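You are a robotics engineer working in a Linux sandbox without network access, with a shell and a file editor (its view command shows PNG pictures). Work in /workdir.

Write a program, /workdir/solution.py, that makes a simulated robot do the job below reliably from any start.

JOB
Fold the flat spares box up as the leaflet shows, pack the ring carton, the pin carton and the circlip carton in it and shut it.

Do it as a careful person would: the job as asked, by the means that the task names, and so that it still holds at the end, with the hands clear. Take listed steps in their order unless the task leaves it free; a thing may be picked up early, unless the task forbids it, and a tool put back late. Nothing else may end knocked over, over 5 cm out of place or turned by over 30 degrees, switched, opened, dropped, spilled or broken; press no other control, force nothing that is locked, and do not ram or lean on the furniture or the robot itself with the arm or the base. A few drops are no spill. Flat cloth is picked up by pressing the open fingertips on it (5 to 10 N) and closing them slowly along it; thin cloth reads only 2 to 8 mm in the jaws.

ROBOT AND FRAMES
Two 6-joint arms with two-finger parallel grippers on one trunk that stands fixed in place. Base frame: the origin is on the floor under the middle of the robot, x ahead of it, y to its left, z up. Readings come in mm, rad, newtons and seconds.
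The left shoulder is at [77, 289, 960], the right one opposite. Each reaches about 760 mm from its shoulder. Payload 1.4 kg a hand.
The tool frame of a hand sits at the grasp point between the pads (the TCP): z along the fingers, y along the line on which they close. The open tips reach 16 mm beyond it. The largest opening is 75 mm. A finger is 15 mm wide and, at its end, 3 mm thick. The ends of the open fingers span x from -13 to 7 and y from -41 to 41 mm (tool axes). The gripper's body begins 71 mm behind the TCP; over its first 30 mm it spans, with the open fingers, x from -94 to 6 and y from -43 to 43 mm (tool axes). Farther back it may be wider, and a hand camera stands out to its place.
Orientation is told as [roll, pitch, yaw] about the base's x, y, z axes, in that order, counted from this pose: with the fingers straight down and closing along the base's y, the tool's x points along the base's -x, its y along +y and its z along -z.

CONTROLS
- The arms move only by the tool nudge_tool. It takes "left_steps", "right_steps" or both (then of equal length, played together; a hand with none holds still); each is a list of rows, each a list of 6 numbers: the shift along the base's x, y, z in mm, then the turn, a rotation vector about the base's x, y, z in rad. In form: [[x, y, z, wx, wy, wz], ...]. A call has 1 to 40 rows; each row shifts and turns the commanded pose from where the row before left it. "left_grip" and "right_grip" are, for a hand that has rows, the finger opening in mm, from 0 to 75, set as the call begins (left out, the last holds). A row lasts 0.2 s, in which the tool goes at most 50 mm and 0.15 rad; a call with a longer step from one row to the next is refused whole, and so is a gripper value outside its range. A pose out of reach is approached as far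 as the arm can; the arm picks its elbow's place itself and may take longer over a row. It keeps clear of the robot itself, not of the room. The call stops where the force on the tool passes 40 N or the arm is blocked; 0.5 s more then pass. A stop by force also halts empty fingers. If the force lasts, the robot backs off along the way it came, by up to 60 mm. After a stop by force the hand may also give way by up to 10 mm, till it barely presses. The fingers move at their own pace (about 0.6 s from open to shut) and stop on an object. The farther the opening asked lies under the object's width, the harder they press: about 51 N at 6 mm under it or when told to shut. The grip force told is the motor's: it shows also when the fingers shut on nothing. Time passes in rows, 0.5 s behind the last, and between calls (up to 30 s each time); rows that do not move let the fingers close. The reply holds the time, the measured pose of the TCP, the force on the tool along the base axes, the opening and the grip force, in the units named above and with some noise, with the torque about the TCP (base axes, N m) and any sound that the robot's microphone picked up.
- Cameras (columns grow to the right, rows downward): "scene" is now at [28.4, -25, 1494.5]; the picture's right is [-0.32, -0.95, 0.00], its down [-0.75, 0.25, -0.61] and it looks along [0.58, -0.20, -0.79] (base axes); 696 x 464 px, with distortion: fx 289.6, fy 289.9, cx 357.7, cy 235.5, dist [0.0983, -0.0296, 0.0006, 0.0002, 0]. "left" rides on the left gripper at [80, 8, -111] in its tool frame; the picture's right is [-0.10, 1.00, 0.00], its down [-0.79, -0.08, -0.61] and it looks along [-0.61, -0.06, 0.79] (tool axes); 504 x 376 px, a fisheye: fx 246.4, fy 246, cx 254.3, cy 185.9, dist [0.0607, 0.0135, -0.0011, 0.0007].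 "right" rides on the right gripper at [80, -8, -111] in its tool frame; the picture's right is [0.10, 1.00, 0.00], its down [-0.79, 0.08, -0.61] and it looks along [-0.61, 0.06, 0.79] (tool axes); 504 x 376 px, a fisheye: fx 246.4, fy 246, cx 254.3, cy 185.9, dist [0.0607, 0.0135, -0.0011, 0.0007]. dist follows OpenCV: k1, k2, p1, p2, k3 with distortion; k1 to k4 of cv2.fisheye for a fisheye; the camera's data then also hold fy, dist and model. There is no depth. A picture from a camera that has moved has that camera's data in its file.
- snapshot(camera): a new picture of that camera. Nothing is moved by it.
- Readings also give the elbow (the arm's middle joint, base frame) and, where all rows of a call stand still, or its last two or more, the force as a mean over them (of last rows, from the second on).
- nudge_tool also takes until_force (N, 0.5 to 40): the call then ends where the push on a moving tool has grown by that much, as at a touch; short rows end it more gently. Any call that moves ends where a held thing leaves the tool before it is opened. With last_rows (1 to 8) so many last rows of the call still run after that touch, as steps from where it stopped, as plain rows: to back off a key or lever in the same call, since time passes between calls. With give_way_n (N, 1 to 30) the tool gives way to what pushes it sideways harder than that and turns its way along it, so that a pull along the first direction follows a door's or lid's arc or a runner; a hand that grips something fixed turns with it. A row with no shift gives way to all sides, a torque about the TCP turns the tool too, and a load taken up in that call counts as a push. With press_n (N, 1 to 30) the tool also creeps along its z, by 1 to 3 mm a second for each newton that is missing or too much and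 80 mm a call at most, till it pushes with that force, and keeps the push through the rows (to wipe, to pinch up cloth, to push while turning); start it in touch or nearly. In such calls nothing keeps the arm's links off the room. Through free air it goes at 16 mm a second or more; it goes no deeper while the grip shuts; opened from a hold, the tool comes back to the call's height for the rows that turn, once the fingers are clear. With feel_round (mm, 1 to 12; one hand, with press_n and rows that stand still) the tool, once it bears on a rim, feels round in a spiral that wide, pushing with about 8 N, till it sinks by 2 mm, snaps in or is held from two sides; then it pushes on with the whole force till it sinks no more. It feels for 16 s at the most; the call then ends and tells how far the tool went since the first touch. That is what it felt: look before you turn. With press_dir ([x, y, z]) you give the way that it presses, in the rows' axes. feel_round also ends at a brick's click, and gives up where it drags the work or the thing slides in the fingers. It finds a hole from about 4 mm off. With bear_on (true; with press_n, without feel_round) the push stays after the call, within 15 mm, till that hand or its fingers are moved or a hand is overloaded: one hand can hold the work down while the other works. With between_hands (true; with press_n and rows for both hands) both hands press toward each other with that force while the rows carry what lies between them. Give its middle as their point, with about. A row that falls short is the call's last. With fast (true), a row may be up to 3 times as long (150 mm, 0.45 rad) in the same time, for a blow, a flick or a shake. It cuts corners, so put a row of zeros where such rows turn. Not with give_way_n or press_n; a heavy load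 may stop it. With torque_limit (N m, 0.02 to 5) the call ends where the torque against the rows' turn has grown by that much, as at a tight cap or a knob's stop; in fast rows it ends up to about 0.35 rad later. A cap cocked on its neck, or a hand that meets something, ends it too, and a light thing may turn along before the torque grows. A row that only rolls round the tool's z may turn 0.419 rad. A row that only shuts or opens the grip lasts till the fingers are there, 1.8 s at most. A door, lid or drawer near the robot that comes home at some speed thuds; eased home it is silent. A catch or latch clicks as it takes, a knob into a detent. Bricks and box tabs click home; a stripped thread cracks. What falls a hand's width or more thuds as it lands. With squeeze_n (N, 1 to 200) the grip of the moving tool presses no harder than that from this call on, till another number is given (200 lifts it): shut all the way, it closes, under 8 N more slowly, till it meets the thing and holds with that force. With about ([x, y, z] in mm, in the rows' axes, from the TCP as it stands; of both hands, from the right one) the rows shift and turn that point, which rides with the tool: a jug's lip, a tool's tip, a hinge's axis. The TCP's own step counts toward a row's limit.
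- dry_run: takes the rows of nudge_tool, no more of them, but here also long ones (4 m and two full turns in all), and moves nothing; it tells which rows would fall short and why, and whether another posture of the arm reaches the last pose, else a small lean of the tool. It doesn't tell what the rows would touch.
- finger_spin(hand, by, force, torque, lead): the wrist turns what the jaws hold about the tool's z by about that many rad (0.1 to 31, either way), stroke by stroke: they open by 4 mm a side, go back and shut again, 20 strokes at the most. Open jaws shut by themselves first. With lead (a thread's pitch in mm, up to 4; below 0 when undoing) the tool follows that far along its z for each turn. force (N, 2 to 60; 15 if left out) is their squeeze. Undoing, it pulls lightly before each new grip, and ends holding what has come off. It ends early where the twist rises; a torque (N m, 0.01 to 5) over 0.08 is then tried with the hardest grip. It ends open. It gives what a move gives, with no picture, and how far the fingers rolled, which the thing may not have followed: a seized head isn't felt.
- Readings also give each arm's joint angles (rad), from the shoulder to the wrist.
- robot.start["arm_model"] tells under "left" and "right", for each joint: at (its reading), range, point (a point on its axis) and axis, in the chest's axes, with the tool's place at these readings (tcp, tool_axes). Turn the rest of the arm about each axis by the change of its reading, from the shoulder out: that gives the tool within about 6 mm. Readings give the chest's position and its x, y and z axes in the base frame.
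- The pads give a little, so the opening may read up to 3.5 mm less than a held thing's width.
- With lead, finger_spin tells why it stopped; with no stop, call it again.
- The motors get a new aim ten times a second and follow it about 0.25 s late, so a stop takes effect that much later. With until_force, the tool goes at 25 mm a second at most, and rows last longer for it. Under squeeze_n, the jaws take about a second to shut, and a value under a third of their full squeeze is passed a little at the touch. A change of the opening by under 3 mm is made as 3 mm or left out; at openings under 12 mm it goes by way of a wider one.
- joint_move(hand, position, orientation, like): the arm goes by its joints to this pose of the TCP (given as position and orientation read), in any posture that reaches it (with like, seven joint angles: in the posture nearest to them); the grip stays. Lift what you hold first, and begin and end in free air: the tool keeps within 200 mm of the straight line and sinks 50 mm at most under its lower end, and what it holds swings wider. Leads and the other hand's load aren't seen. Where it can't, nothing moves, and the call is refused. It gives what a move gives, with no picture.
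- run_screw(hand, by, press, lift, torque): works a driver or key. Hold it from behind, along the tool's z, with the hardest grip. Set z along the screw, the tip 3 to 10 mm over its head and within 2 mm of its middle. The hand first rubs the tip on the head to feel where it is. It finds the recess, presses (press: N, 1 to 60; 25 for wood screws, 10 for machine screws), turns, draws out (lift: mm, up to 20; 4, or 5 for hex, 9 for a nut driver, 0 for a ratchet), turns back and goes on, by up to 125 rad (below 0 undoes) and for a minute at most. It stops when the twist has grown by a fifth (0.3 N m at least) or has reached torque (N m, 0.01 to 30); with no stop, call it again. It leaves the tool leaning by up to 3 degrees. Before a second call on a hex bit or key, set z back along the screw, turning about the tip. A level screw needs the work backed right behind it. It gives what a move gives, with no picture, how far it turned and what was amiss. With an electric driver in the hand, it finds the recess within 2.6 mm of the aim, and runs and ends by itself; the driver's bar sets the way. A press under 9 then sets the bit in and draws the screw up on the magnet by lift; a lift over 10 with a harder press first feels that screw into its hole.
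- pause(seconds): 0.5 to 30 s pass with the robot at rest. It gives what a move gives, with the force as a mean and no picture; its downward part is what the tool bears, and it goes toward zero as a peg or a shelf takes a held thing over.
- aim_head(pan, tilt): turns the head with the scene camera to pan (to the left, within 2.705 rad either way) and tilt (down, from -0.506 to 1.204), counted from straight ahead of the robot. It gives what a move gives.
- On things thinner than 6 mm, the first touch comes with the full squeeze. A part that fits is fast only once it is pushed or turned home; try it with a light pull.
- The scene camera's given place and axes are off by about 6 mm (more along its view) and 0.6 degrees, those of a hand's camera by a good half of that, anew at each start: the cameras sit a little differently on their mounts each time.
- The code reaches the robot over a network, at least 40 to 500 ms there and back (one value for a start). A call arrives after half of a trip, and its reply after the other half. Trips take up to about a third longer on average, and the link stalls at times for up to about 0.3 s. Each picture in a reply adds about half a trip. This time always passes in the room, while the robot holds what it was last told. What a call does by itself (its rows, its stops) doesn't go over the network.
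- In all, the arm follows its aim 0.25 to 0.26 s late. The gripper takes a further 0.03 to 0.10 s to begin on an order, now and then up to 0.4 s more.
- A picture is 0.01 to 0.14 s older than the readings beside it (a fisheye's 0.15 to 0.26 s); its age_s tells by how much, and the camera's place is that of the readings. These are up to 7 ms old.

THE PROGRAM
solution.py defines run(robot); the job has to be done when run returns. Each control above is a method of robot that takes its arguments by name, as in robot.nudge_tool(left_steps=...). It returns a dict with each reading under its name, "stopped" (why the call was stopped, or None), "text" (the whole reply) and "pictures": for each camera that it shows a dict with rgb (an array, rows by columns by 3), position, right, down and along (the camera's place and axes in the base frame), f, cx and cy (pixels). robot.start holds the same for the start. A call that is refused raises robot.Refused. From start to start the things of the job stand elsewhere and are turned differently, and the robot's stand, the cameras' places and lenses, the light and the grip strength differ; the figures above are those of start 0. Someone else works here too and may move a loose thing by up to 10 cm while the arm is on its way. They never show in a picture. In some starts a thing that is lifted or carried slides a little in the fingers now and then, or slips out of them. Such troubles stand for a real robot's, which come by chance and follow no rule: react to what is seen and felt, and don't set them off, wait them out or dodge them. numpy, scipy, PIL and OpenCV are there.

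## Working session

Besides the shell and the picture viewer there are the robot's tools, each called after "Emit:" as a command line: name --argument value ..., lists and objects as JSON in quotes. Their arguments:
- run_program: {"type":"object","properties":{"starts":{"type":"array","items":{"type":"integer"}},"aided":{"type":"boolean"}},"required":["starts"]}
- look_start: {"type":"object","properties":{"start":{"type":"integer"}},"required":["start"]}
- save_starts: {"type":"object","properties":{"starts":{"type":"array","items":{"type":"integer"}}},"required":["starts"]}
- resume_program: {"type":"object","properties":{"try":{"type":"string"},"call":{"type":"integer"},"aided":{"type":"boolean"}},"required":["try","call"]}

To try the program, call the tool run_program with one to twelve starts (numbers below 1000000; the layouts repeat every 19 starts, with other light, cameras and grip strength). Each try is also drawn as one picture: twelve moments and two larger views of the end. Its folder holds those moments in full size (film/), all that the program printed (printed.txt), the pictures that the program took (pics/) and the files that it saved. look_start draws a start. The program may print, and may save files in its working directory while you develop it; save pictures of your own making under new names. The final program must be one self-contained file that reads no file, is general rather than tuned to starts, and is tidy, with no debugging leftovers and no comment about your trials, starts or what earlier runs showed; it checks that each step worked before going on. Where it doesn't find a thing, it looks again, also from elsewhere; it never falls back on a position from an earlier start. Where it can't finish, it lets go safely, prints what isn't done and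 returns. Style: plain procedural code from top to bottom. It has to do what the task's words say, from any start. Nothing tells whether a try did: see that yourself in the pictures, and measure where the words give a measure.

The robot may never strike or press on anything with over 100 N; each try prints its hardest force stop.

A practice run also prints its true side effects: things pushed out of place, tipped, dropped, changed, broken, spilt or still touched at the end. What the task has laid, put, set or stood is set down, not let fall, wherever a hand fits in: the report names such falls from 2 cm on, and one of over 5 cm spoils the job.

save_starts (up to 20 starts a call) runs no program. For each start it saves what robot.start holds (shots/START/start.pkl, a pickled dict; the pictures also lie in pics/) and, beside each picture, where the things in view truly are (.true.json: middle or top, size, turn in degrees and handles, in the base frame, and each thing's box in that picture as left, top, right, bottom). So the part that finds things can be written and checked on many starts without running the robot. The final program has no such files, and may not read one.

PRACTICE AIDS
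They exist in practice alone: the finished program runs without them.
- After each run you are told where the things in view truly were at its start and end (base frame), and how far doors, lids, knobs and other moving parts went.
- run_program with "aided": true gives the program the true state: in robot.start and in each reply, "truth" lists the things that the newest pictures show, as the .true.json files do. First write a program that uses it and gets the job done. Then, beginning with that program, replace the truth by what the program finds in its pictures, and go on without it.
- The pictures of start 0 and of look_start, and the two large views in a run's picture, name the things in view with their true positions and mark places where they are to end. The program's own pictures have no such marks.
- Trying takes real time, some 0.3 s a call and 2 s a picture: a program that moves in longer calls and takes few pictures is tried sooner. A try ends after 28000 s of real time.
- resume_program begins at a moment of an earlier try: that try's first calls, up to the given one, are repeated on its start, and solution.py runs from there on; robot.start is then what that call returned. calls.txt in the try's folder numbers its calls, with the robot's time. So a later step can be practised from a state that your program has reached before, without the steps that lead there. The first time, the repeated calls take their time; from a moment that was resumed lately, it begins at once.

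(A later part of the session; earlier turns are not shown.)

```bash
cd /workdir && cat src/a_base.py src/b_state.py
```

```text
"""Folds a flat mailer box, packs three cartons in it and shuts it.

Lengths are in mm and angles in rad unless a name says otherwise. A pose is a
pair (position, rotation matrix) in the robot's base frame. The box frame has
its origin in the middle of the floor panel, u along the creases of the front
and back walls, v toward the lid and w up.
"""
from types import SimpleNamespace

import cv2
import numpy as np
from scipy.spatial.transform import Rotation

HANDS = ("left", "right")
OTHER = {"left": "right", "right": "left"}
EX, EY, EZ = np.eye(3)
DOWN = np.diag([-1.0, 1.0, -1.0])
DEG = np.pi / 180


class Failed(Exception):
    """A step of the job could not be done."""


# ---------------------------------------------------------------- geometry

def unit(v):
    v = np.asarray(v, float)
    return v / np.maximum(np.linalg.norm(v, axis=-1, keepdims=True), 1e-12)


def turn(rotvec):
    return Rotation.from_rotvec(rotvec).as_matrix()


def turn_between(start, end):
    return Rotation.from_matrix(end @ np.swapaxes(start, -1, -2)).as_rotvec()


def spin(axis, angle):
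    """Rotation matrices about base axis 0, 1 or 2."""
    angle = np.asarray(angle, float)
    i, j = (axis + 1) % 3, (axis + 2) % 3
    m = np.zeros(angle.shape + (3, 3))
    m[..., axis, axis] = 1
    m[..., i, i] = m[..., j, j] = np.cos(angle)
    m[..., j, i] = np.sin(angle)
    m[..., i, j] = -np.sin(angle)
    return m


def place(pose, points):
    return np.asarray(points, float) @ pose[1].T + pose[0]


def local(pose, points):
    return (np.asarray(points, float) - pose[0]) @ pose[1]


def wrap(angle):
    return (angle + np.pi) % (2 * np.pi) - np.pi


def project(lens, pose, points):
    """Pixels of base-frame points for a camera at pose."""
    q = local(pose, points)
    d = lens["dist"]
    if lens["model"] == "fisheye":
        r = np.hypot(q[..., 0], q[..., 1])
        angle = np.minimum(np.arctan2(r, q[..., 2]), 1.9)
        t = angle ** 2
        scale = angle * (1 + t * (d[0] + t * (d[1] + t * (d[2] + t * d[3])))) / np.maximum(r, 1e-9)
        x, y = q[..., 0] * scale, q[..., 1] * scale
    else:
        depth = np.maximum(q[..., 2], 1.0)
        a, b = q[..., 0] / depth, q[..., 1] / depth
        t = np.minimum(a * a + b * b, 3.0)
        k = 1 + t * (d[0] + t * (d[1] + t * d[4]))
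        x = a * k + 2 * d[2] * a * b + d[3] * (t + 2 * a * a)
        y = b * k + 2 * d[3] * a * b + d[2] * (t + 2 * b * b)
    return np.stack([lens["f"] * x + lens["cx"], lens["fy"] * y + lens["cy"]], -1)


def told_pose(picture):
    u, _, vt = np.linalg.svd(np.array([picture[k] for k in ("right", "down", "along")], float).T)
    return np.array(picture["position"], float), u @ vt


# ---------------------------------------------------------------- the arms

ARM_BASE = {"left": np.array([60.0, 300.0, 960.0]), "right": np.array([60.0, -300.0, 960.0])}
SHOULDER, UPPER_ARM, WRIST_DROP = 20.0, 264.0, 74.0
FOREARM = np.array([245.0, 0.0, 60.0])
WRIST_IN_TOOL = np.array([-44.0, 0.0, -166.3])
JOINT_LOW = np.array([-2.5, -1.536, 0.035, -1.536, -1.536, -2.059])
JOINT_HIGH = np.array([2.5, 2.059, 3.054, 1.536, 1.536, 2.059])
LINK_MASS = np.array([1.3, 0.95, 0.45, 0.4, 0.75])


def chain(hand, q):
    """Tool position and rotation, and a point on and the axis of each joint."""
    q = np.asarray(q, float)
    yaw = spin(2, q[..., 0])
    fore = q[..., 1] + q[..., 2] - np.pi / 2
    pitch = yaw @ spin(1, fore + q[..., 3] - np.pi / 2)
    side = pitch @ spin(0, q[..., 4])
    rot = side @ spin(2, q[..., 5]) @ DOWN
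    shoulder = ARM_BASE[hand] + yaw[..., 0] * SHOULDER
    elbow = shoulder + (yaw @ spin(1, q[..., 1]))[..., 2] * UPPER_ARM
    knuckle = elbow + yaw @ spin(1, fore) @ FOREARM
    wrist = knuckle - pitch[..., 2] * WRIST_DROP
    points = np.stack([ARM_BASE[hand] + 0 * wrist, shoulder, elbow, knuckle, wrist, wrist], -2)
    axes = np.stack([yaw[..., 2], yaw[..., 1], yaw[..., 1], yaw[..., 1], pitch[..., 0], side[..., 2]], -2)
    return wrist - rot @ WRIST_IN_TOOL, rot, points, axes


def solve_joints(hand, position, rot):
    """Joint angles for tool poses, and how far (rad) they stay inside their ranges."""
    wrist = position + rot @ WRIST_IN_TOOL - ARM_BASE[hand]
    q0 = np.arctan2(wrist[..., 1], wrist[..., 0])
    m = spin(2, -q0) @ rot @ DOWN
    q4 = -np.arcsin(np.clip(m[..., 1, 2], -1, 1))
    pitch = np.arctan2(m[..., 0, 2], m[..., 2, 2])
    q5 = np.arctan2(m[..., 1, 0], m[..., 1, 1])
    r = np.hypot(wrist[..., 0], wrist[..., 1]) - SHOULDER + WRIST_DROP * np.sin(pitch)
    z = wrist[..., 2] + WRIST_DROP * np.cos(pitch)
    fore = np.linalg.norm(FOREARM)
    cos_bend = (r * r + z * z - UPPER_ARM ** 2 - fore ** 2) / (2 * UPPER_ARM * fore)
    bend = np.arccos(np.clip(cos_bend, -1, 1))
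    q1 = np.arctan2(r, z) - np.arctan2(fore * np.sin(bend), UPPER_ARM + fore * np.cos(bend))
    q2 = bend + np.arctan2(FOREARM[2], FOREARM[0])
    q = np.stack([q0, q1, q2, pitch - q1 - q2 + np.pi, q4, q5], -1)
    room = np.minimum(q - JOINT_LOW, JOINT_HIGH - q).min(-1)
    return q, np.minimum(room, bend - 0.2 - np.maximum(cos_bend - 1, 0) * 3)


def gravity_load(hand, q):
    """Rough torque (N m) of the arm's weight about each joint."""
    tool, _, points, axes = chain(hand, q)
    ends = np.concatenate([points[..., 1:5, :], (0.75 * points[..., 5, :] + 0.25 * tool)[..., None, :],
                           (0.45 * points[..., 5, :] + 0.55 * tool)[..., None, :]], -2)
    middles = (ends[..., :-1, :] + ends[..., 1:, :]) / 2
    lever = middles[..., None, :, :] - points[..., :, None, :]
    carried = np.arange(1, 6)[None, :] >= np.arange(6)[:, None]
    moment = (lever * (carried * LINK_MASS)[..., None]).sum(-2)
    return -9.81e-3 * (moment[..., 1] * axes[..., 0] - moment[..., 0] * axes[..., 1])


def twist_matrix(points, axes, at):
    """Shift and turn of the point at for a unit turn about each axis."""
    return np.vstack([np.cross(axes, at - points).T, axes.T])


# The hand, in tool axes. A finger is a claw: rows give z, its x from and to, and its thickness.
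FINGER = np.array([[16, -5, 6, 2.5], [8, -11, 6.7, 3.5], [0, -18, 7.3, 6], [-10, -27, 8, 8.5], [-22, -37, 9, 12],
                   [-40, -55, 10.5, 19], [-50, -75, 11.5, 24], [-62, -94, 12, 25]])
TIP = np.array([0.5, 0.0, 16.0])


def finger_points(opening, side):
    z = np.array([16, 12, 8, 4, 0, -5, -10, -16, -22, -28, -34, -40, -45, -50, -56, -62.0])
    back, front, thick = (np.interp(-z, -FINGER[:, 0], FINGER[:, k]) for k in (1, 2, 3))
    return np.array([[x, side * (opening / 2 + y), z[i]] for i in range(len(z))
                     for x in np.linspace(back[i], front[i], 2 + int((front[i] - back[i]) / 25))
                     for y in (0, thick[i])])


def grid_points(xs, ys, zs):
    return np.stack(np.meshgrid(xs, ys, zs), -1).reshape(-1, 3).astype(float)


PALM = grid_points(np.linspace(-94, 15, 5), np.linspace(-48, 48, 5), [-63, -92])
BARREL = np.array([[-44 + 32 * np.cos(a), 32 * np.sin(a), z]
                   for a in np.arange(8) * np.pi / 4 for z in (-120, -160, -195)])
CAMERA_BODY = np.vstack([grid_points([68, 108], [-25, 25], [-102, -142]), grid_points([15, 40], [-6, 6], [-120])])


def hand_parts(opening):
    return [finger_points(opening, 1), finger_points(opening, -1), PALM, BARREL, CAMERA_BODY]


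# ---------------------------------------------------------------- the box

HALF_CARD = 1.5
WALL_U, WALL_V, WALL_H = 96.5, 71.5, 48.1


def mirrored(half):
    return half + [(-u, v) for u, v in half[::-1]]


def box_panels():
    """Name, parent, a point of its crease, the way it extends from there, and its flat outline."""
    panels = [("floor", None, (0, 0), (0, 0), mirrored([(96.5, -71.5), (96.5, 71.5)]))]
    for s, tag in ((-1, "-"), (1, "+")):
        side = [(96.5, -68.3), (144.6, -68.3), (144.6, 68.3), (96.5, 68.3)]
        front = [(99.8, -68.3), (99.8, -126.8), (132, -126.8), (142.7, -107), (142.7, -68.3)]
        back = [(99.8, 68.3), (142.4, 68.3), (142.4, 105), (132.2, 124), (99.8, 124)]
        panels += [("side" + tag, "floor", (s * 96.5, 0), (s, 0), [(s * u, v) for u, v in side]),
                   ("front ear" + tag, "side" + tag, (0, -68.3), (0, -1), [(s * u, v) for u, v in front]),
                   ("back ear" + tag, "side" + tag, (0, 68.3), (0, 1), [(s * u, v) for u, v in back])]
    panels += [("front", "floor", (0, -71.5), (0, -1), mirrored([(97.8, -119.6), (97.8, -71.5)])),
               ("rim", "front", (0, -119.6), (0, -1), mirrored([(94, -126.6), (94, -119.6)])),
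               ("inner", "rim", (0, -126.6), (0, -1), mirrored([(91, -170.6), (94, -126.6)])),
               ("back", "floor", (0, 71.5), (0, 1), mirrored([(96, 71.5), (96, 119.6)])),
               ("lid", "back", (0, 119.6), (0, 1), mirrored([(92, 119.6), (92, 252.6)])),
               ("flap", "lid", (0, 252.6), (0, 1), mirrored([(86, 252.6), (75.5, 292)]))]
    wing = [(92, 127), (104, 130.5), (112, 138.3), (122, 152.3), (131.4, 171), (131.4, 231), (92, 245)]
    for s, tag in ((-1, "-"), (1, "+")):
        panels.append(("wing" + tag, "lid", (s * 92, 0), (s, 0), [(s * u, v) for u, v in wing]))
    names = [p[0] for p in panels]
    made = []
    for name, parent, point, way, outline in panels:
        corners = np.array(outline, float)
        ahead = np.roll(corners, -1, 0) - corners
        normals = unit(ahead[:, ::-1] * [1, -1])
        normals *= np.sign(((corners - corners.mean(0)) * normals).sum(1))[:, None]
        index = len(made)
        made.append(SimpleNamespace(
            name=name, parent=names.index(parent) if parent else -1, point=np.array([*point, 0.0]),
            way=np.array([*way, 0.0]), axis=np.cross([*way, 0.0], EZ), corners=corners, normals=normals,
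            limits=(corners * normals).sum(1),
            line=(made[names.index(parent)].line + [index]) if parent else []))
    return made


PANELS = box_panels()
INDEX = {p.name: i for i, p in enumerate(PANELS)}
TAG = {-1: "-", 1: "+"}
MOVED_BY = np.array([[k in p.line for k in range(1, len(PANELS))] for p in PANELS])


def panel_poses(box, folds):
    """Pose of every panel's flat coordinates; folds has the crease angle of each panel but the floor."""
    poses = [box]
    for panel, angle in zip(PANELS[1:], folds):
        rot = turn(panel.axis * angle)
        parent = poses[panel.parent]
        poses.append((place(parent, panel.point - rot @ panel.point), parent[1] @ rot))
    return poses


def outside(panel, flat_points):
    """How far points of a panel's plane lie outside its outline (below 0: inside)."""
    return (flat_points[..., :2] @ panel.normals.T - panel.limits).max(-1)


def panel_distance(panel, pose, points):
    q = local(pose, points)
    return np.hypot(np.maximum(outside(panel, q), 0), q[..., 2]) - HALF_CARD


def ray_depths(poses, eye, points, grow=0.0):
    """For each panel, where the rays from eye meet it, as a share of the way to points."""
    depths = np.full((len(PANELS), len(points)), np.inf)
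    for k, (panel, pose) in enumerate(zip(PANELS, poses)):
        start = local(pose, eye)
        way = (points - eye) @ pose[1]
        share = -start[2] / np.where(np.abs(way[:, 2]) < 1e-9, 1e-9, way[:, 2])
        hit = (share > 0) & (outside(panel, start + way * share[:, None]) < grow)
        depths[k, hit] = share[hit]
    return depths


def outline_samples(step=5.0):
    """Points on the panels' edges: panel, place, outward normal, and whether the edge is a crease."""
    rows = []
    for k, panel in enumerate(PANELS):
        for a, b, normal in zip(panel.corners, np.roll(panel.corners, -1, 0), panel.normals):
            length = np.linalg.norm(b - a)
            beyond = (a + b) / 2 + 0.5 * normal
            own = k > 0 and outside(PANELS[panel.parent], beyond) < 0
            if any(c.parent == k and outside(c, beyond) < 0 for c in PANELS) or length < 9:
                continue
            for s in np.linspace(3, length - 3, max(2, int(length / step))):
                p = a + (b - a) * s / length
                if panel.name == "inner" and normal[1] < -0.9:
                    if min(abs(abs(p[0]) - 35.5), abs(abs(p[0]) - 68.5)) < 3:
                        continue
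                    p = p - [0, 3.1 * (35.5 < abs(p[0]) < 68.5)]
                rows.append([k, *p, 0, *normal, 0, own])
    rows = np.array(rows)
    return SimpleNamespace(panel=rows[:, 0].astype(int), at=rows[:, 1:4], normal=rows[:, 4:7], crease=rows[:, 7] > 0)


EDGES = outline_samples()

# ---------------------------------------------------------------- what is known
# One Kalman filter holds the box's pose, its crease angles, the head camera's error and, for each
# arm, the errors that lie between its motors' readings and its true hand and camera.

BOX, FOLDS, HEAD = slice(0, 6), slice(6, 20), slice(20, 26)
JOINT_TERMS = 7
ARM_SPREAD = np.concatenate([
    [.015, .015, .015, .04, .04, .04], [.002, .002, .002, .003, .003, .003], [.008] * 6, [.008] * 6,
    [0, .001, .002, .01, .02, .02], [.002, .001, .001, .002, .002, .003], [0, 0, 0, .003, .003, .003],
    [3, 3, 3, .006, .006, .006], [2.5, 2.5, 2.5, .005, .005, .005]]) + 1e-6
ARM = {hand: slice(26 + i * len(ARM_SPREAD), 26 + (i + 1) * len(ARM_SPREAD)) for i, hand in enumerate(HANDS)}
HOME_JOINTS = np.array([0.0, 0.5, 1.6, 0.8, 0.0, 0.0])
TABLE_GUESS = 740.0
JOINT_LAG = np.array([.007, .006, .016, .016, .014, .013])
LAG_PER_LOAD = np.array([0, .0019, 0, .003, 0, 0])
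JOINT_STIFFNESS = np.array([80.0, 80.0, 80.0, 10.0, 10.0, 10.0])  # N m per rad between aim and reading
JOINT_FLEX = np.array([.0006, .0006, .0012, .008, .009, .009])     # rad per N m between reading and link


def told_tool(reply, hand):
    rot = Rotation.from_euler("xyz", reply[hand + "_orientation"]).as_matrix() @ DOWN
    return np.array(reply[hand + "_position"], float), rot


def new_job(robot):
    start = robot.start
    spread = np.concatenate([[1, 1, 15, 1e-4, 1e-4, 1e-2], [1e-3] * 14, [4, 4, 6, .008, .008, .008],
                             ARM_SPREAD, ARM_SPREAD])
    job = SimpleNamespace(robot=robot, x=np.zeros(len(spread)), cov=np.diag(spread ** 2), arms={}, reply=start,
                          obstacles={}, leaflet=(EX, 2000.0), random=np.random.default_rng(0), variety=0.0)
    job.x[2] = TABLE_GUESS + HALF_CARD
    for hand in HANDS:
        tool = told_tool(start, hand)
        camera = told_pose(start["pictures"][hand])
        q = solve_joints(hand, *tool)[0]
        job.arms[hand] = SimpleNamespace(
            q=q, aim=q.copy(), way=np.zeros(6), opening=start[hand + "_grip_width"], lost=0.001,
            mount=(local(tool, camera[0]), tool[1].T @ camera[1]), lag_scale=np.ones(6), holds=None)
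    return job


def box_pose(x):
    return x[:3].copy(), spin(2, x[5]) @ spin(1, x[4]) @ spin(0, x[3])


def fold(job, name):
    return job.x[FOLDS][INDEX[name] - 1]


def expect(job, name, angle, spread):
    """Tells the filter that a crease has been moved."""
    i = FOLDS.start + INDEX[name] - 1
    job.x[i] = angle
    job.cov[i, :] = job.cov[:, i] = 0
    job.cov[i, i] = spread ** 2


def loosen(job, shift=0.0, folds=0.0):
    """Tells the filter that the box may have slid and its creases may have crept."""
    i = np.array([0, 1, 5])
    job.cov[i, i] += (shift * np.array([1, 1, 1 / 120])) ** 2
    i = np.arange(FOLDS.start, FOLDS.stop)
    job.cov[i, i] += (folds * (job.x[FOLDS] > 3 * DEG)) ** 2


def joint_terms(hand, q, way):
    """What each joint's error is made of: a constant, a wandering rest, runout, sag and play."""
    load = gravity_load(hand, q)
    one = np.ones_like(load)
    return np.stack([one, one, np.sin(q - HOME_JOINTS), np.cos(q - HOME_JOINTS) - 1,
                     load - [0, 7, 5, 0.4, 0, 0], way * one, np.tanh(load / 0.05)], -2)


def arm_errors(job, hand):
    values = job.x[ARM[hand]].reshape(-1, 6)
    return values[:JOINT_TERMS], values[JOINT_TERMS], values[JOINT_TERMS + 1]


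def true_chain(job, hand, q, way):
    joints, foot, _ = arm_errors(job, hand)
    position, rot, points, axes = chain(hand, q + (joint_terms(hand, q, way) * joints).sum(-2))
    lean = (ARM_BASE[hand] + foot[:3], turn(foot[3:]))
    return (place(lean, position - ARM_BASE[hand]), lean[1] @ rot,
            place(lean, points - ARM_BASE[hand]), axes @ lean[1].T)


def joint_lag(job, hand, q):
    """How far each joint stays behind its aim through friction."""
    return (JOINT_LAG + LAG_PER_LOAD * np.abs(gravity_load(hand, q))) * job.arms[hand].lag_scale


def joint_strain(job, hand):
    """The torque (N m) with which each joint pushes, beyond what friction explains."""
    arm = job.arms[hand]
    lag = 1.2 * joint_lag(job, hand, arm.q)
    return JOINT_STIFFNESS * (arm.aim - arm.q - np.clip(arm.aim - arm.q, -lag, lag))


def tool_pose(job, hand):
    arm = job.arms[hand]
    return true_chain(job, hand, arm.q - JOINT_FLEX * joint_strain(job, hand), arm.way)[:2]


def tip_place(job, hand, tip=TIP):
    return place(tool_pose(job, hand), tip)


def motor_joints(job, hand, position, rot):
    """The joint readings at which the true hand has these poses, and their room to the joints' ends."""
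    joints, foot, _ = arm_errors(job, hand)
    lean = (ARM_BASE[hand] + foot[:3], turn(foot[3:]))
    true, room = solve_joints(hand, local(lean, position) + ARM_BASE[hand], lean[1].T @ rot)
    q = true - joints[0]
    q = true - (joint_terms(hand, q, 0.0) * joints).sum(-2)
    slack = np.minimum(np.minimum(q - JOINT_LOW, JOINT_HIGH - q).min(-1), q[..., 2] - 0.44)
    return q, np.where(room < -0.1, room, slack)


def camera_mount(job, hand):
    mount, error = job.arms[hand].mount, arm_errors(job, hand)[2]
    return mount[0] + error[:3], turn(error[3:]) @ mount[1]


def camera_state(job, name, picture):
    """The camera's true pose, and how a change of the filter's state shifts and turns it."""
    told = told_pose(picture)
    slope = np.zeros((6, len(job.x)))
    if name == "scene":
        error = job.x[HEAD]
        slope[:, HEAD] = np.kron(np.eye(2), told[1])
        return (place(told, error[:3]), told[1] @ turn(error[3:])), slope
    arm = job.arms[name]
    rot = told[1] @ arm.mount[1].T
    q = solve_joints(name, told[0] - rot @ arm.mount[0], rot)[0]
    position, rot, points, axes = true_chain(job, name, q, arm.way)
    mount = camera_mount(job, name)
    eye = place((position, rot), mount[0])
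    twist = twist_matrix(points, axes, eye)
    foot = np.hstack([np.eye(6)[:, :3], twist_matrix(ARM_BASE[name], np.eye(3), eye)])
    slope[:, ARM[name]] = np.hstack([twist * term for term in joint_terms(name, q, arm.way)]
                                    + [foot, np.kron(np.eye(2), rot)])
    return (eye, rot @ mount[1]), slope


def absorb(job, slope, prior, change, posterior):
    """Takes into the filter what a fit found out about the quantities slope @ state."""
    gain = np.linalg.solve(prior, slope @ job.cov).T
    job.x = job.x + gain @ change
    job.cov = job.cov - gain @ (prior - posterior) @ gain.T
    job.cov = (job.cov + job.cov.T) / 2


def take_reply(job, reply):
    job.reply = reply
    for hand in HANDS:
        arm = job.arms[hand]
        q = solve_joints(hand, *told_tool(reply, hand))[0]
        keep = np.exp(-np.linalg.norm(q - arm.q) ** 1.5 / 0.8)
        i = np.arange(6, 12) + ARM[hand].start
        job.x[i] *= keep
        job.cov[i, :] *= keep
        job.cov[:, i] *= keep
        job.cov[i, i] += (1 - keep ** 2) * ARM_SPREAD[6:12] ** 2
        arm.q, arm.opening = q, reply[hand + "_grip_width"]


def arm_shapes(job, hand):
    """Point clouds whose hulls cover the hand and the arm's links."""
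    arm = job.arms[hand]
    position, rot, points, axes = true_chain(job, hand, arm.q, arm.way)
    ball = unit(grid_points([-1, 0, 1], [-1, 0, 1], [-1, 0, 1]))
    links = [np.concatenate([a + (b - a) * s + ball * radius for s in np.linspace(0, 1, 4)])
             for a, b, radius in ((points[0] - [0, 0, 60], points[1], 60), (points[1], points[2], 58),
                                  (points[2], points[3], 62), (points[3], points[4], 62),
                                  (points[4], points[4] + 80 * axes[4], 38))]
    return [place((position, rot), part) for part in hand_parts(arm.opening)] + links
```

```bash
cd /workdir && cat src/d_motion.py src/e_survey.py src/f_plan.py
```

```text
# ---------------------------------------------------------------- moving

ROW_SHIFT, ROW_TURN = 46.0, 0.14


def lead_joints(job, hand, path, offset=0.0):
    """Aims that make the joints follow path in spite of their friction, and the way each last went."""
    arm = job.arms[hand]
    lag = joint_lag(job, hand, path)
    play = arm_errors(job, hand)[0][5]
    before, way = arm.q + play * arm.way - JOINT_FLEX * joint_strain(job, hand), arm.way.copy()
    aims = []
    for q, dead, push in zip(path, lag, offset + 0 * path):
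        way = np.clip(way + (q - before) / 0.0015, -1, 1)
        aims.append(q + way * (dead - play) + push)
        before = q
    return np.array(aims), way


def rows_for(hand, aims):
    """Splits each step between aims so that no row is too long. Returns the number of rows for each step."""
    position, rot = chain(hand, aims)[:2]
    shift = np.linalg.norm(np.diff(position, axis=0), axis=1)
    angle = np.linalg.norm(turn_between(rot[:-1], rot[1:]), axis=1)
    return np.maximum(np.ceil(np.maximum(shift / ROW_SHIFT, angle / ROW_TURN) * 1.04), 1).astype(int)


def send(job, aims, grips=None, rest=0, **options):
    """Plays joint aims (the same number for each hand named). Returns why it stopped early, or None."""
    aims = {hand: np.vstack([job.arms[hand].aim, a, np.repeat(a[-1:], rest, 0)]) for hand, a in aims.items()}
    parts = np.max([rows_for(hand, a) for hand, a in aims.items()], 0)
    times = np.r_[0, np.concatenate([k + np.arange(1, n + 1) / n for k, n in enumerate(parts)])]
    aims = {hand: np.stack([np.interp(times, np.arange(len(a)), a[:, j]) for j in range(6)], 1)
            for hand, a in aims.items()}
    for first in range(0, len(times) - 1, 40):
        call = dict(options)
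        for hand, a in aims.items():
            position, rot = chain(hand, a[first:first + 41])[:2]
            rows = np.hstack([np.diff(position, axis=0), turn_between(rot[:-1], rot[1:])])
            call[hand + "_steps"] = rows.round(6).tolist()
            if first == 0 and grips and grips.get(hand) is not None:
                call[hand + "_grip"] = float(grips[hand])
            job.arms[hand].aim = a[first:first + 41][-1]
        reply = job.robot.nudge_tool(**call)
        take_reply(job, reply)
        if reply["stopped"] or "out of reach" in reply["text"]:
            for hand in aims:
                job.arms[hand].aim, job.arms[hand].lost = job.arms[hand].q.copy(), 0.03
            return reply["stopped"] or "out of reach"
    return None


def follow(job, paths, grips=None, rest=0, free=False, pushes=None, **options):
    """Moves true hands through poses, one for each row. With free, nothing touches them at the end."""
    aims, ways, starts = {}, {}, {}
    for hand, (positions, rots) in paths.items():
        q, room = motor_joints(job, hand, positions, rots)
        if room.min() < -0.03:
            raise Failed(f"the {hand} hand cannot reach where it is needed")
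        offset = push_offset(hand, q, pushes[hand]) if pushes and hand in pushes else 0.0
        aims[hand], ways[hand] = lead_joints(job, hand, q, offset)
        aims[hand] = np.clip(aims[hand], JOINT_LOW + 0.005, JOINT_HIGH - 0.005)
        starts[hand] = np.vstack([job.arms[hand].q, q])
    stopped = send(job, aims, grips, rest, **options)
    for hand in paths:
        job.arms[hand].way = ways[hand]
        if free and not stopped:
            learn_lag(job, hand, starts[hand])
    return stopped


def learn_lag(job, hand, path):
    """After a free move, corrects the aim that the robot is thought to hold, by where the joints came to rest."""
    arm = job.arms[hand]
    went = np.array([(path[-1] - path[k]) * arm.way for k in range(max(len(path) - 4, 0), len(path) - 1)]).max(0)
    clear = went > 0.006 + 2 * (arm.lost > 0.01) * JOINT_LAG
    lag = joint_lag(job, hand, arm.q)
    miss = (arm.aim - arm.q - arm.way * lag) * clear
    gain = arm.lost ** 2 / (arm.lost ** 2 + 0.003 ** 2)
    arm.aim = arm.aim - gain * miss
    arm.lag_scale = np.clip(arm.lag_scale + 0.08 * (1 - gain) * miss * arm.way / lag, 0.6, 1.6)
    arm.lost = np.hypot(np.sqrt(1 - gain * clear) * arm.lost, 0.0005)


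def push_offset(hand, q, forces):
    """How far beyond q the joints have to be aimed for the fingertips to press with these forces (N)."""
    position, rot, points, axes = chain(hand, q)
    lever = np.cross(axes, (position + rot @ TIP)[..., None, :] - points) / 1000
    return (lever * np.asarray(forces, float)[..., None, :]).sum(-1) * (1 / JOINT_STIFFNESS + JOINT_FLEX)


def line(start, end, step=25.0, tip=TIP, rows=None):
    """Poses from start (left out) to end that move the point tip along a straight line."""
    a, b = place(start, tip), place(end, tip)
    rotvec = turn_between(start[1], end[1])
    rows = rows or int(max(np.linalg.norm(b - a) / step, np.linalg.norm(rotvec) / min(step / 220, 0.11))) + 1
    share = np.arange(1, rows + 1)[:, None] / rows
    rots = turn(share * rotvec) @ start[1]
    return a + share * (b - a) - rots @ tip, rots


def at_tip(point, rot, tip=TIP):
    return np.asarray(point, float) - rot @ tip, rot


def joined(*paths):
    return np.concatenate([p[0] for p in paths]), np.concatenate([p[1] for p in paths])


def settle(job, hand, pose, tip=TIP, within=1.2, tries=4):
    """Corrects a free hand till the point tip is where pose puts it."""
    for _ in range(tries):
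        if np.linalg.norm(tip_place(job, hand, tip) - place(pose, tip)) < within:
            break
        follow(job, {hand: line(tool_pose(job, hand), pose, tip=tip, rows=1)}, free=True)


def slide(job, hand, pose, step=25.0, grip=None, tip=TIP, free=True, **options):
    return follow(job, {hand: line(tool_pose(job, hand), pose, step, tip)}, {hand: grip}, free=free, **options)


def swing(job, goals, grips=None, rest=0):
    """Moves hands by their joints to true poses."""
    ends = {hand: motor_joints(job, hand, *pose)[0] for hand, pose in goals.items()}
    rows = max(int(max(np.abs(q - job.arms[hand].q).max() / 0.11,
                       np.linalg.norm(goals[hand][0] - tool_pose(job, hand)[0]) / 38)) for hand, q in ends.items()) + 2
    share = np.sin(np.arange(1, rows + 1)[:, None] / rows * 1.2) / np.sin(1.2)
    paths = {hand: true_chain(job, hand, job.arms[hand].q + share * (q - job.arms[hand].q), 0.0)[:2]
             for hand, q in ends.items()}
    return follow(job, paths, grips, rest, free=True)


def hand_rotation(heading, lean, lean_heading=None):
    """The fingers' tips lean toward lean_heading; upright, the camera looks toward heading."""
    lean_heading = heading if lean_heading is None else lean_heading
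    return spin(2, lean_heading) @ spin(1, -np.asarray(lean)) @ spin(2, heading - np.asarray(lean_heading)) @ DOWN


def bearing(hand, point):
    return np.arctan2(point[1] - ARM_BASE[hand][1], point[0] - ARM_BASE[hand][0])


def park_pose(hand):
    side = np.sign(ARM_BASE[hand][1])
    return np.array([290.0, side * 450, 985.0]), hand_rotation(side * 0.55, 0.15)


# ---------------------------------------------------------------- finding the blank

def in_box(job, point):
    return place(box_pose(job.x), point)


def box_heading(job, way):
    """Base-frame heading of a level direction of the box frame."""
    return job.x[5] + np.arctan2(way[1], way[0])


def look(job, name):
    """Takes a picture and corrects the filter by the box's edges in it."""
    view = new_view(job, name, take_picture(job, name))
    fit = fit_box(job, view)
    view.good = fit.count >= 25 and fit.share > 0.5
    if view.good:
        absorb_fit(job, fit)
    view.fit = fit
    return view


def aim_head(job, point):
    pan = np.arctan2(point[1], point[0])
    take_reply(job, job.robot.aim_head(pan=float(pan), tilt=1.0))


def locate_blank(job):
    swing(job, {hand: park_pose(hand) for hand in HANDS}, {hand: 75 for hand in HANDS})
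    for pan in (0.2, -0.3, 0.7):
        aim_head(job, [1, np.tan(pan)])
        view = new_view(job, "scene", take_picture(job, "scene"))
        score, x, y, yaw = find_blank(job, view)
        if score < 0.5:
            continue
        job.x[[0, 1, 5]] = x, y, wrap(yaw)
        loosen(job, shift=12)
        fit = fit_box(job, view)
        if fit.share > 0.6:
            absorb_fit(job, fit)
            return
    raise Failed("the flat box was not found")


def view_pose(job, hand, target, distance, heading, lean, lean_heading):
    """The hand's pose from which its camera sees target just clear of the fingertips."""
    rot = hand_rotation(heading, lean, lean_heading)
    eye, axes = camera_mount(job, hand)
    return np.asarray(target) - rot @ (eye + distance * unit(axes @ [0, -0.2, 1])), rot


def calibrate(job, hand):
    """Looks at the flat blank from several postures, which shows the arm's and the camera's errors."""
    middle = in_box(job, [0, 30, 0])
    toward = bearing(hand, middle)
    fingers = 0
    for twist, sideways, distance in ((0, 0, 300), (0.9, 0.3, 260), (-0.9, -0.3, 260), (0, 0, 235)):
        for lean in np.arange(0, 1.0, 0.1):
            tilt = np.hypot(lean, sideways)
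            pose = view_pose(job, hand, middle, distance, toward + twist, tilt, toward + np.arctan2(sideways, lean))
            pose[0][2] = max(pose[0][2], job.x[2] + 75)
            if motor_joints(job, hand, *pose)[1] > 0.12:
                swing(job, {hand: pose}, rest=1)
                picture = take_picture(job, hand)
                if fingers < 2:
                    fingers += fit_fingers(job, hand, picture)
                fit = fit_box(job, new_view(job, hand, picture))
                if fit.share > 0.6:
                    absorb_fit(job, fit)
                break
    swing(job, {hand: park_pose(hand)})


def survey(job):
    locate_blank(job)
    for hand in HANDS:
        calibrate(job, hand)


# ---------------------------------------------------------------- keeping clear

FINGER_BALLS = np.array([[x, y, z, r] for xs, y, z, r in (
    ((-4, 3), 1.4, 13, 3), ((-8.5, -2.5, 3.5), 1.9, 7, 3.5), ((-13.5, -5.5, 3), 3, 0, 4.5),
    ((-20.5, -9, 2.5), 4.2, -9, 5.5), ((-28, -13, 2), 5.8, -20, 7), ((-39.5, -19.5, 0.5), 8.3, -34, 9.5),
    ((-63, -42, -21, -1.5), 12, -51, 13)) for x in xs])
BODY_BALLS = np.array([[x, y, -79, 18] for x in (-78, -52, -26, -1) for y in (-31, 0, 31)]
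                      + [[-44, 0, z, 36] for z in (-115, -150, -180)]
                      + [[88, 0, -122, 32], [50, 0, -120, 13], [22, 0, -120, 16]])
# Rows: the joint at which a link begins, a share of its length, the radius, and a shift along the wrist's axis.
LINK_BALLS = np.array([[3, 1, 32, 85], [3, 1, 33, 45], [3, 0.5, 42, 0], [3, 0, 45, 0], [2, 0.85, 42, 0],
                       [2, 0.65, 45, 0], [2, 0.45, 50, 0], [2, 0.22, 60, 0], [2, 0, 68, 0], [1, 0.7, 48, 0],
                       [1, 0.45, 48, 0]])
RADII = np.concatenate([FINGER_BALLS[:, 3], FINGER_BALLS[:, 3], BODY_BALLS[:, 3], LINK_BALLS[:, 2]])
FINGER_SIDE = np.repeat([1, -1, 0], [len(FINGER_BALLS)] * 2 + [len(BODY_BALLS) + len(LINK_BALLS)])
NEAR_TIP = np.concatenate([FINGER_BALLS[:, 2] > -12] * 2 + [np.zeros(len(BODY_BALLS) + len(LINK_BALLS), bool)])
CAMERA_BALL = 2 * len(FINGER_BALLS) + len(BODY_BALLS) - 3
COARSE = ~NEAR_TIP | (RADII == 4.5)
MOST_LEAD = 92.0  # how far the motors' aim may lie beyond a fingertip before the arm counts as blocked
SHELF_MIDDLE, SHELF_HALF = np.array([0.0, 0.0, 870.0]), np.array([168.0, 425.0, 40.0])


def turned(rot, points):
    return np.einsum("...ij,nj->...ni", rot, points)


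def arm_balls(hand, q, position, rot, opening):
    """Middles of the balls that cover a hand at these poses, and its arm."""
    fingers = [(FINGER_BALLS[:, :3] + [0, opening / 2, 0]) * [1, side, 1] for side in (1, -1)]
    points, axes = chain(hand, q)[2:]
    first, share = LINK_BALLS[:, 0].astype(int), LINK_BALLS[:, 1:2]
    links = points[..., first, :] * (1 - share) + points[..., first + 1, :] * share + axes[..., 4:5, :] * LINK_BALLS[:, 3:]
    return np.concatenate([position[..., None, :] + turned(rot, np.vstack(fingers + [BODY_BALLS[:, :3]])), links], -2)


def present_balls(job, hand):
    arm = job.arms[hand]
    return arm_balls(hand, arm.q, *tool_pose(job, hand), arm.opening)


def table_height(job):
    return job.x[2] - HALF_CARD


def shelf_gaps(balls):
    gaps = np.linalg.norm(np.maximum(np.abs(balls - SHELF_MIDDLE) - SHELF_HALF, 0), axis=-1) - RADII - 6
    gaps[..., -2:] = np.inf
    return gaps


def room_gaps(job, balls):
    """Each ball's distance from the table, the robot's shelf, the leaflet and the loose cartons."""
    gaps = np.minimum(shelf_gaps(balls) + RADII, job.leaflet[1] - balls @ job.leaflet[0])
    for middle, radius in job.obstacles.values():
        gaps = np.minimum(gaps, np.linalg.norm(balls - middle, axis=-1) - radius)
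    own_arm = np.linalg.norm(balls[..., -6:, :] - balls[..., CAMERA_BALL, None, :], axis=-1) - RADII[-6:]
    gaps[..., CAMERA_BALL] = np.minimum(gaps[..., CAMERA_BALL], own_arm.min(-1, initial=999))
    return np.minimum(gaps, np.where(NEAR_TIP, np.inf, balls[..., 2] - table_height(job))) - RADII


def card_gaps(poses, balls, touched=(), touching=NEAR_TIP):
    """Each ball's distance from the box. Balls marked in touching may meet the touched and the flat panels."""
    gaps = np.full(balls.shape[:-1], np.inf)
    near = balls[..., :-len(LINK_BALLS) + 5, :]
    part = gaps[..., :near.shape[-2]]
    for panel, pose in zip(PANELS, poses):
        distance = panel_distance(panel, pose, near)
        if panel.name in touched:
            distance = np.where(touching[:near.shape[-2]], np.inf, distance)
        elif pose[1][2, 2] > 0.998:
            distance = np.where(NEAR_TIP[:near.shape[-2]], np.inf, distance)
        np.minimum(part, distance, out=part)
    return gaps - RADII


def arms_gap(balls, others):
    """Least distance of each set of balls from the sets of the other arm."""
    a = balls[..., COARSE, :].astype(np.float32)
    b = others[..., COARSE, :].reshape(-1, 3).astype(np.float32)
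    squares = (a * a).sum(-1)[..., None] + (b * b).sum(-1) - 2 * a @ b.T
    gaps = np.sqrt(np.maximum(squares, 0)) - np.resize(RADII[COARSE], len(b)).astype(np.float32)
    return (gaps.min(-1) - RADII[COARSE]).min(-1)


def present_panels(job):
    return panel_poses(box_pose(job.x), job.x[FOLDS])


def crowding(gap, least, ample):
    """A cost that is 0 for an ample gap, 1 for the least that will do, and soon far more below it."""
    short = np.maximum(ample - gap, 0) / (ample - least)
    return short ** 2 + 30 * np.maximum(short - 1, 0)


def aimed_balls(hand, q, forces, opening):
    """The balls where the motors aim while they push, which the robot keeps clear of itself, and the joints' room."""
    aims = q + push_offset(hand, q, forces)
    return arm_balls(hand, aims, *chain(hand, aims)[:2], opening), np.minimum(aims - JOINT_LOW, JOINT_HIGH - aims).min(-1)


def path_costs(job, hand, positions, rots, opening, stages, forces, touched=(), touching=NEAR_TIP):
    """Rates candidate paths (first axis). stages has the panels' poses at each step (second axis)."""
    q, room = motor_joints(job, hand, positions, rots)
    costs = crowding(room.min(1), 0.06, 0.35) + 40 * (np.abs(np.diff(q, axis=1)) > 1.2).any((1, 2))
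    keep = np.flatnonzero(costs < 6)
    balls = arm_balls(hand, q[keep], positions[keep], rots[keep], opening)
    gaps = room_gaps(job, balls)
    for k, poses in enumerate(stages):
        gaps[:, k] = np.minimum(gaps[:, k], card_gaps(poses, balls[:, k], touched, touching))
    costs = costs[keep] + crowding((gaps / np.where(FINGER_SIDE != 0, 1.0, 2.0)).min((1, 2), initial=99), 3, 10)
    keep, balls, costs = keep[costs < 8], balls[costs < 8], costs[costs < 8]
    aimed, room = aimed_balls(hand, q[keep], np.broadcast_to(forces, positions.shape)[keep], opening)
    costs += crowding(room.min(1), 0.03, 0.12) + crowding(shelf_gaps(aimed).min((1, 2), initial=99), 0, 10)
    costs += crowding(MOST_LEAD - np.linalg.norm(aimed[..., 0, :] - balls[..., 0, :], axis=-1).max(1, initial=0), 0, 25)
    costs += job.variety * job.random.random(len(costs))
    return SimpleNamespace(keep=keep, costs=costs, balls=balls, aimed=aimed)


def route_gap(job, hand, joints, opening):
    """Least clearance along straight moves of the joints, where the ends may be nearer to things."""
    q = np.concatenate([np.linspace(a, b, int(np.abs(b - a).max() / 0.04) + 2) for a, b in zip(joints, joints[1:])])
    position, rot = true_chain(job, hand, q, 0.0)[:2]
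    balls = arm_balls(hand, q, position, rot, opening)
    gaps = np.minimum(room_gaps(job, balls), card_gaps(present_panels(job), balls)).min(1)
    gaps = np.minimum(gaps, (balls[:, NEAR_TIP, 2].min(1) - table_height(job) - 6))
    other = job.arms[OTHER[hand]]
    aimed = aimed_balls(OTHER[hand], other.aim, np.zeros(3), other.opening)[0]
    gaps = np.minimum(gaps, arms_gap(balls, np.array([present_balls(job, OTHER[hand]), aimed])) - 12)
    from_end = np.minimum(np.linalg.norm(balls - balls[0], axis=-1).max(1) * 0.2 + min(gaps[0], 15),
                          np.linalg.norm(balls - balls[-1], axis=-1).max(1) * 0.2 + min(gaps[-1], 15))
    return (gaps - np.minimum(from_end - 3, 18)).min()


def find_route(job, hand, goal, opening):
    """Joint positions through which the hand gets clear of everything to the joints goal."""
    start = job.arms[hand].q
    ends = [true_chain(job, hand, q, 0.0)[:2] for q in (start, goal)]
    random = job.random
    best = (-np.inf, None)
    for attempt in range(250):
        route = [start]
        if attempt:
            for end, q in zip(ends, (start, goal)):
                reach = min(25 + 2.5 * attempt, 170)
                inward = unit((ARM_BASE[hand] - end[0]) * [1, 1, 0])
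                shift = reach * (EZ * random.uniform(0.4, 1) + inward * random.uniform(0, 0.7)
                                 + random.normal(0, 0.35, 3) * [1, 1, 0] * (attempt > 8))
                via, room = motor_joints(job, hand, end[0] + shift, end[1])
                route.append(via if room > 0.03 else q + [0, -reach / 600, 0, 0, 0, 0])
            if attempt > 60 and attempt % 2:
                route.insert(2, motor_joints(job, hand, *park_pose(hand))[0] + random.normal(0, 0.2, 6))
        route.append(goal)
        gap = route_gap(job, hand, route, opening)
        if gap >= 0:
            return route
        if gap > best[0]:
            best = (gap, route)
    if best[0] < -10:
        raise Failed(f"no clear way was found for the {hand} hand")
    return best[1]


def travel(job, hand, pose, grip=None, speed=1.0):
    """Takes a free hand to a pose by a clear route."""
    goal, room = motor_joints(job, hand, *pose)
    if room < -0.03:
        raise Failed(f"the {hand} hand cannot reach where it is needed")
    opening = job.arms[hand].opening
    route = find_route(job, hand, goal, opening if grip is None else max(grip, opening))
    fine = np.concatenate([np.linspace(a, b, 30) for a, b in zip(route, route[1:])])
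    tips = chain(hand, fine)[0]
    length = np.r_[0, np.cumsum(np.maximum(np.abs(np.diff(fine, axis=0)).max(1) / 0.1,
                                           np.linalg.norm(np.diff(tips, axis=0), axis=1) / 34) + 1e-6)] / speed
    share = np.sin(np.linspace(0, 1.25, int(length[-1] * 1.2) + 3)[1:]) / np.sin(1.25)
    q = np.stack([np.interp(share * length[-1], length, fine[:, j]) for j in range(6)], 1)
    if follow(job, {hand: true_chain(job, hand, q, 0.0)[:2]}, {hand: grip}, free=True):
        raise Failed(f"the {hand} hand met something on its way")


def stand_off(job, hand, distance=30.0):
    """Draws a hand back from what it touches."""
    position, rot = tool_pose(job, hand)
    job.arms[hand].holds = None
    for way in (EZ - 0.6 * rot[:, 2], EZ + unit((ARM_BASE[hand] - position) * [1, 1, 0]), -rot[:, 2]):
        goal = (position + distance * unit(way), rot)
        if motor_joints(job, hand, *goal)[1] > 0:
            break
    follow(job, {hand: line((position, rot), goal, 12)}, free=True)


def park(job, hand):
    if job.arms[hand].holds is not None:
        stand_off(job, hand)
    if np.linalg.norm(tool_pose(job, hand)[0] - park_pose(hand)[0]) > 40:
        travel(job, hand, park_pose(hand))


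# ---------------------------------------------------------------- holding the box down

HOLD_FORCE = 16.0
HOLD_SPOTS = {"floor": grid_points([-64, -32, 0, 32, 64], [-40, 0, 40], [HALF_CARD]),
              "lid": grid_points([-50, -25, 0, 25, 50], [140, 165, 190, 215], [HALF_CARD])}


def claw_points(opening, sides=(1, -1)):
    """Points along the edges of the fingers' ends."""
    z = np.r_[np.arange(16, 6, -0.5), np.arange(6, -26, -1.5)]
    back, front, thick = (np.interp(-z, -FINGER[:, 0], FINGER[:, k]) for k in (1, 2, 3))
    edges = [np.stack([x, y, z], 1) for x in (back, front) for y in (0 * thick, thick)]
    edges += [np.array([[x, y, 16] for x in np.linspace(-5, 6, 12) for y in (0, 1.25, 2.5)])]
    return np.vstack([(np.vstack(edges) + [0, opening / 2, 0]) * [1, side, 1] for side in sides])


def lowest_point(rot, opening=0.0):
    """The tool's point that is lowest at each of these rotations."""
    points = claw_points(opening)
    points = points[points[:, 2] == 16]
    return points[turned(rot, points)[..., 2].argmin(-1)]


def hold_choices(job, hand, spots, stages):
    """Ways in which the hand could press on the spots (box frame) while the box goes through stages."""
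    point = in_box(job, spots)
    toward = bearing(hand, point.mean(0))
    twist, lean, sideways = grid_points([-1.5, -1, -0.5, 0, 0.5, 1, 1.5], [0, 0.2, 0.4, 0.55, 0.7, 0.85],
                                        [-0.5, -0.25, 0, 0.25, 0.5]).T
    rots = hand_rotation(toward + twist, np.hypot(lean, sideways), toward + np.arctan2(sideways, lean))
    positions = point[:, None] - np.einsum("nij,nj->ni", rots, lowest_point(rots))
    spot, pick = np.divmod(np.arange(len(spots) * len(rots)), len(rots))
    rated = path_costs(job, hand, positions.reshape(-1, 1, 3), rots[pick][:, None], 0, stages[:1], -HOLD_FORCE * EZ)
    spot, pick = spot[rated.keep], pick[rated.keep]
    choices = SimpleNamespace(spots=spots[spot], rots=rots[pick], balls=rated.balls[:, 0], aimed=rated.aimed[:, 0],
                              costs=rated.costs + 0.4 + 0.5 * np.hypot(lean, sideways)[pick] ** 2
                              + 0.03 * twist[pick] ** 2)
    arm = job.arms[hand]
    if arm.holds is not None and np.linalg.norm(spots - arm.holds, axis=1).min() < 1:
        present = dict(spots=arm.holds, rots=np.zeros((3, 3)), balls=present_balls(job, hand), costs=job.variety,
                       aimed=aimed_balls(hand, arm.aim, np.zeros(3), 0)[0])
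        for key, value in present.items():
            setattr(choices, key, np.concatenate([getattr(choices, key), [value]]))
    gaps = np.min([card_gaps(poses, choices.balls).min(-1, initial=99) for poses in stages], 0)
    choices.costs += crowding(gaps, 4, 14)
    return choices


def hold_strain(job, spots, support, points, forces):
    """How near the supporting panel, held at each of the spots, comes to tipping or turning under forces at points."""
    box = box_pose(job.x)
    points, forces = local(box, points), forces @ box[1]
    down = HOLD_FORCE - forces[:, 2]
    centres = (HOLD_FORCE * spots[:, None] - forces[:, 2:] * points + forces * points[:, 2:]) / down[:, None]
    twists = np.cross(points - spots[:, None], forces)[..., 2] / down
    return (crowding(-outside(PANELS[INDEX[support]], centres).max(1), 5, 45)
            + 0.5 * (np.abs(twists).max(1) / 20) ** 2)


def best_few(rated, count):
    """Indices into rated of its cheapest candidates whose hands lie well apart."""
    costs, picks = rated.costs.copy(), []
    body = rated.balls[:, rated.balls.shape[1] // 2, [CAMERA_BALL, CAMERA_BALL - 1]].reshape(len(costs), 6)
    while len(picks) < count and len(costs) and costs.min() < 10:
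        picks.append(costs.argmin())
        costs[np.linalg.norm(body - body[picks[-1]], axis=1) < 75] = np.inf
    return picks


def pair_up(job, options, support, stages):
    """Picks the best of the working hand's options that leaves the other hand a way to hold the support down."""
    choices, best = {}, None
    for option in sorted(options, key=lambda o: o.cost):
        if best and option.cost >= best.total:
            break
        helper = OTHER[option.hand]
        if helper not in choices:
            choices[helper] = hold_choices(job, helper, HOLD_SPOTS[support], stages)
        holds = choices[helper]
        if len(holds.costs) == 0:
            continue
        costs = holds.costs + hold_strain(job, holds.spots, support, option.points, option.forces)
        order = np.argsort(costs)[:600]
        costs = costs[order] + crowding(arms_gap(holds.balls[order], option.balls), 15, 50)
        order, costs = order[np.argsort(costs)[:150]], np.sort(costs)[:150]
        costs += crowding(arms_gap(holds.aimed[order], option.aimed), 3, 18)
        option.total = option.cost + costs.min()
        pick = order[costs.argmin()]
        option.spot, option.hold_rot = holds.spots[pick], holds.rots[pick]
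        if best is None or option.total < best.total:
            best = option
    if best is None or best.total > 14:
        raise Failed("the hands cannot both get at the box")
    return best


def press_down(job, hand, spot, rot):
    """Holds the box down with the shut fingers of one hand."""
    tip = lowest_point(rot)
    if job.arms[hand].holds is not None:
        stand_off(job, hand)
    travel(job, hand, at_tip(in_box(job, spot) + 22 * EZ, rot, tip), 0)
    path = line(tool_pose(job, hand), at_tip(in_box(job, spot), rot, tip), tip=tip, rows=3)
    path = joined(path, *[(path[0][-1:], path[1][-1:])] * 3)
    job.arms[hand].holds = spot
    if follow(job, {hand: path}, pushes={hand: -HOLD_FORCE * np.array([0, 0, 0.1, 0.3, 0.65, 1])[:, None] * EZ}):
        raise Failed(f"the {hand} hand could not hold the box down")


def take_hold(job, plan):
    """Puts the helping hand where the plan wants it, if it is not there yet."""
    helper = OTHER[plan.hand]
    if job.arms[plan.hand].holds is not None:
        stand_off(job, plan.hand)
    if plan.hold_rot.any():
        pose = at_tip(in_box(job, plan.spot), plan.hold_rot)
        balls = arm_balls(helper, motor_joints(job, helper, *pose)[0], *pose, 0)
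        if arms_gap(balls, present_balls(job, plan.hand)) < 45:
            park(job, plan.hand)
        press_down(job, helper, plan.spot, plan.hold_rot)
```

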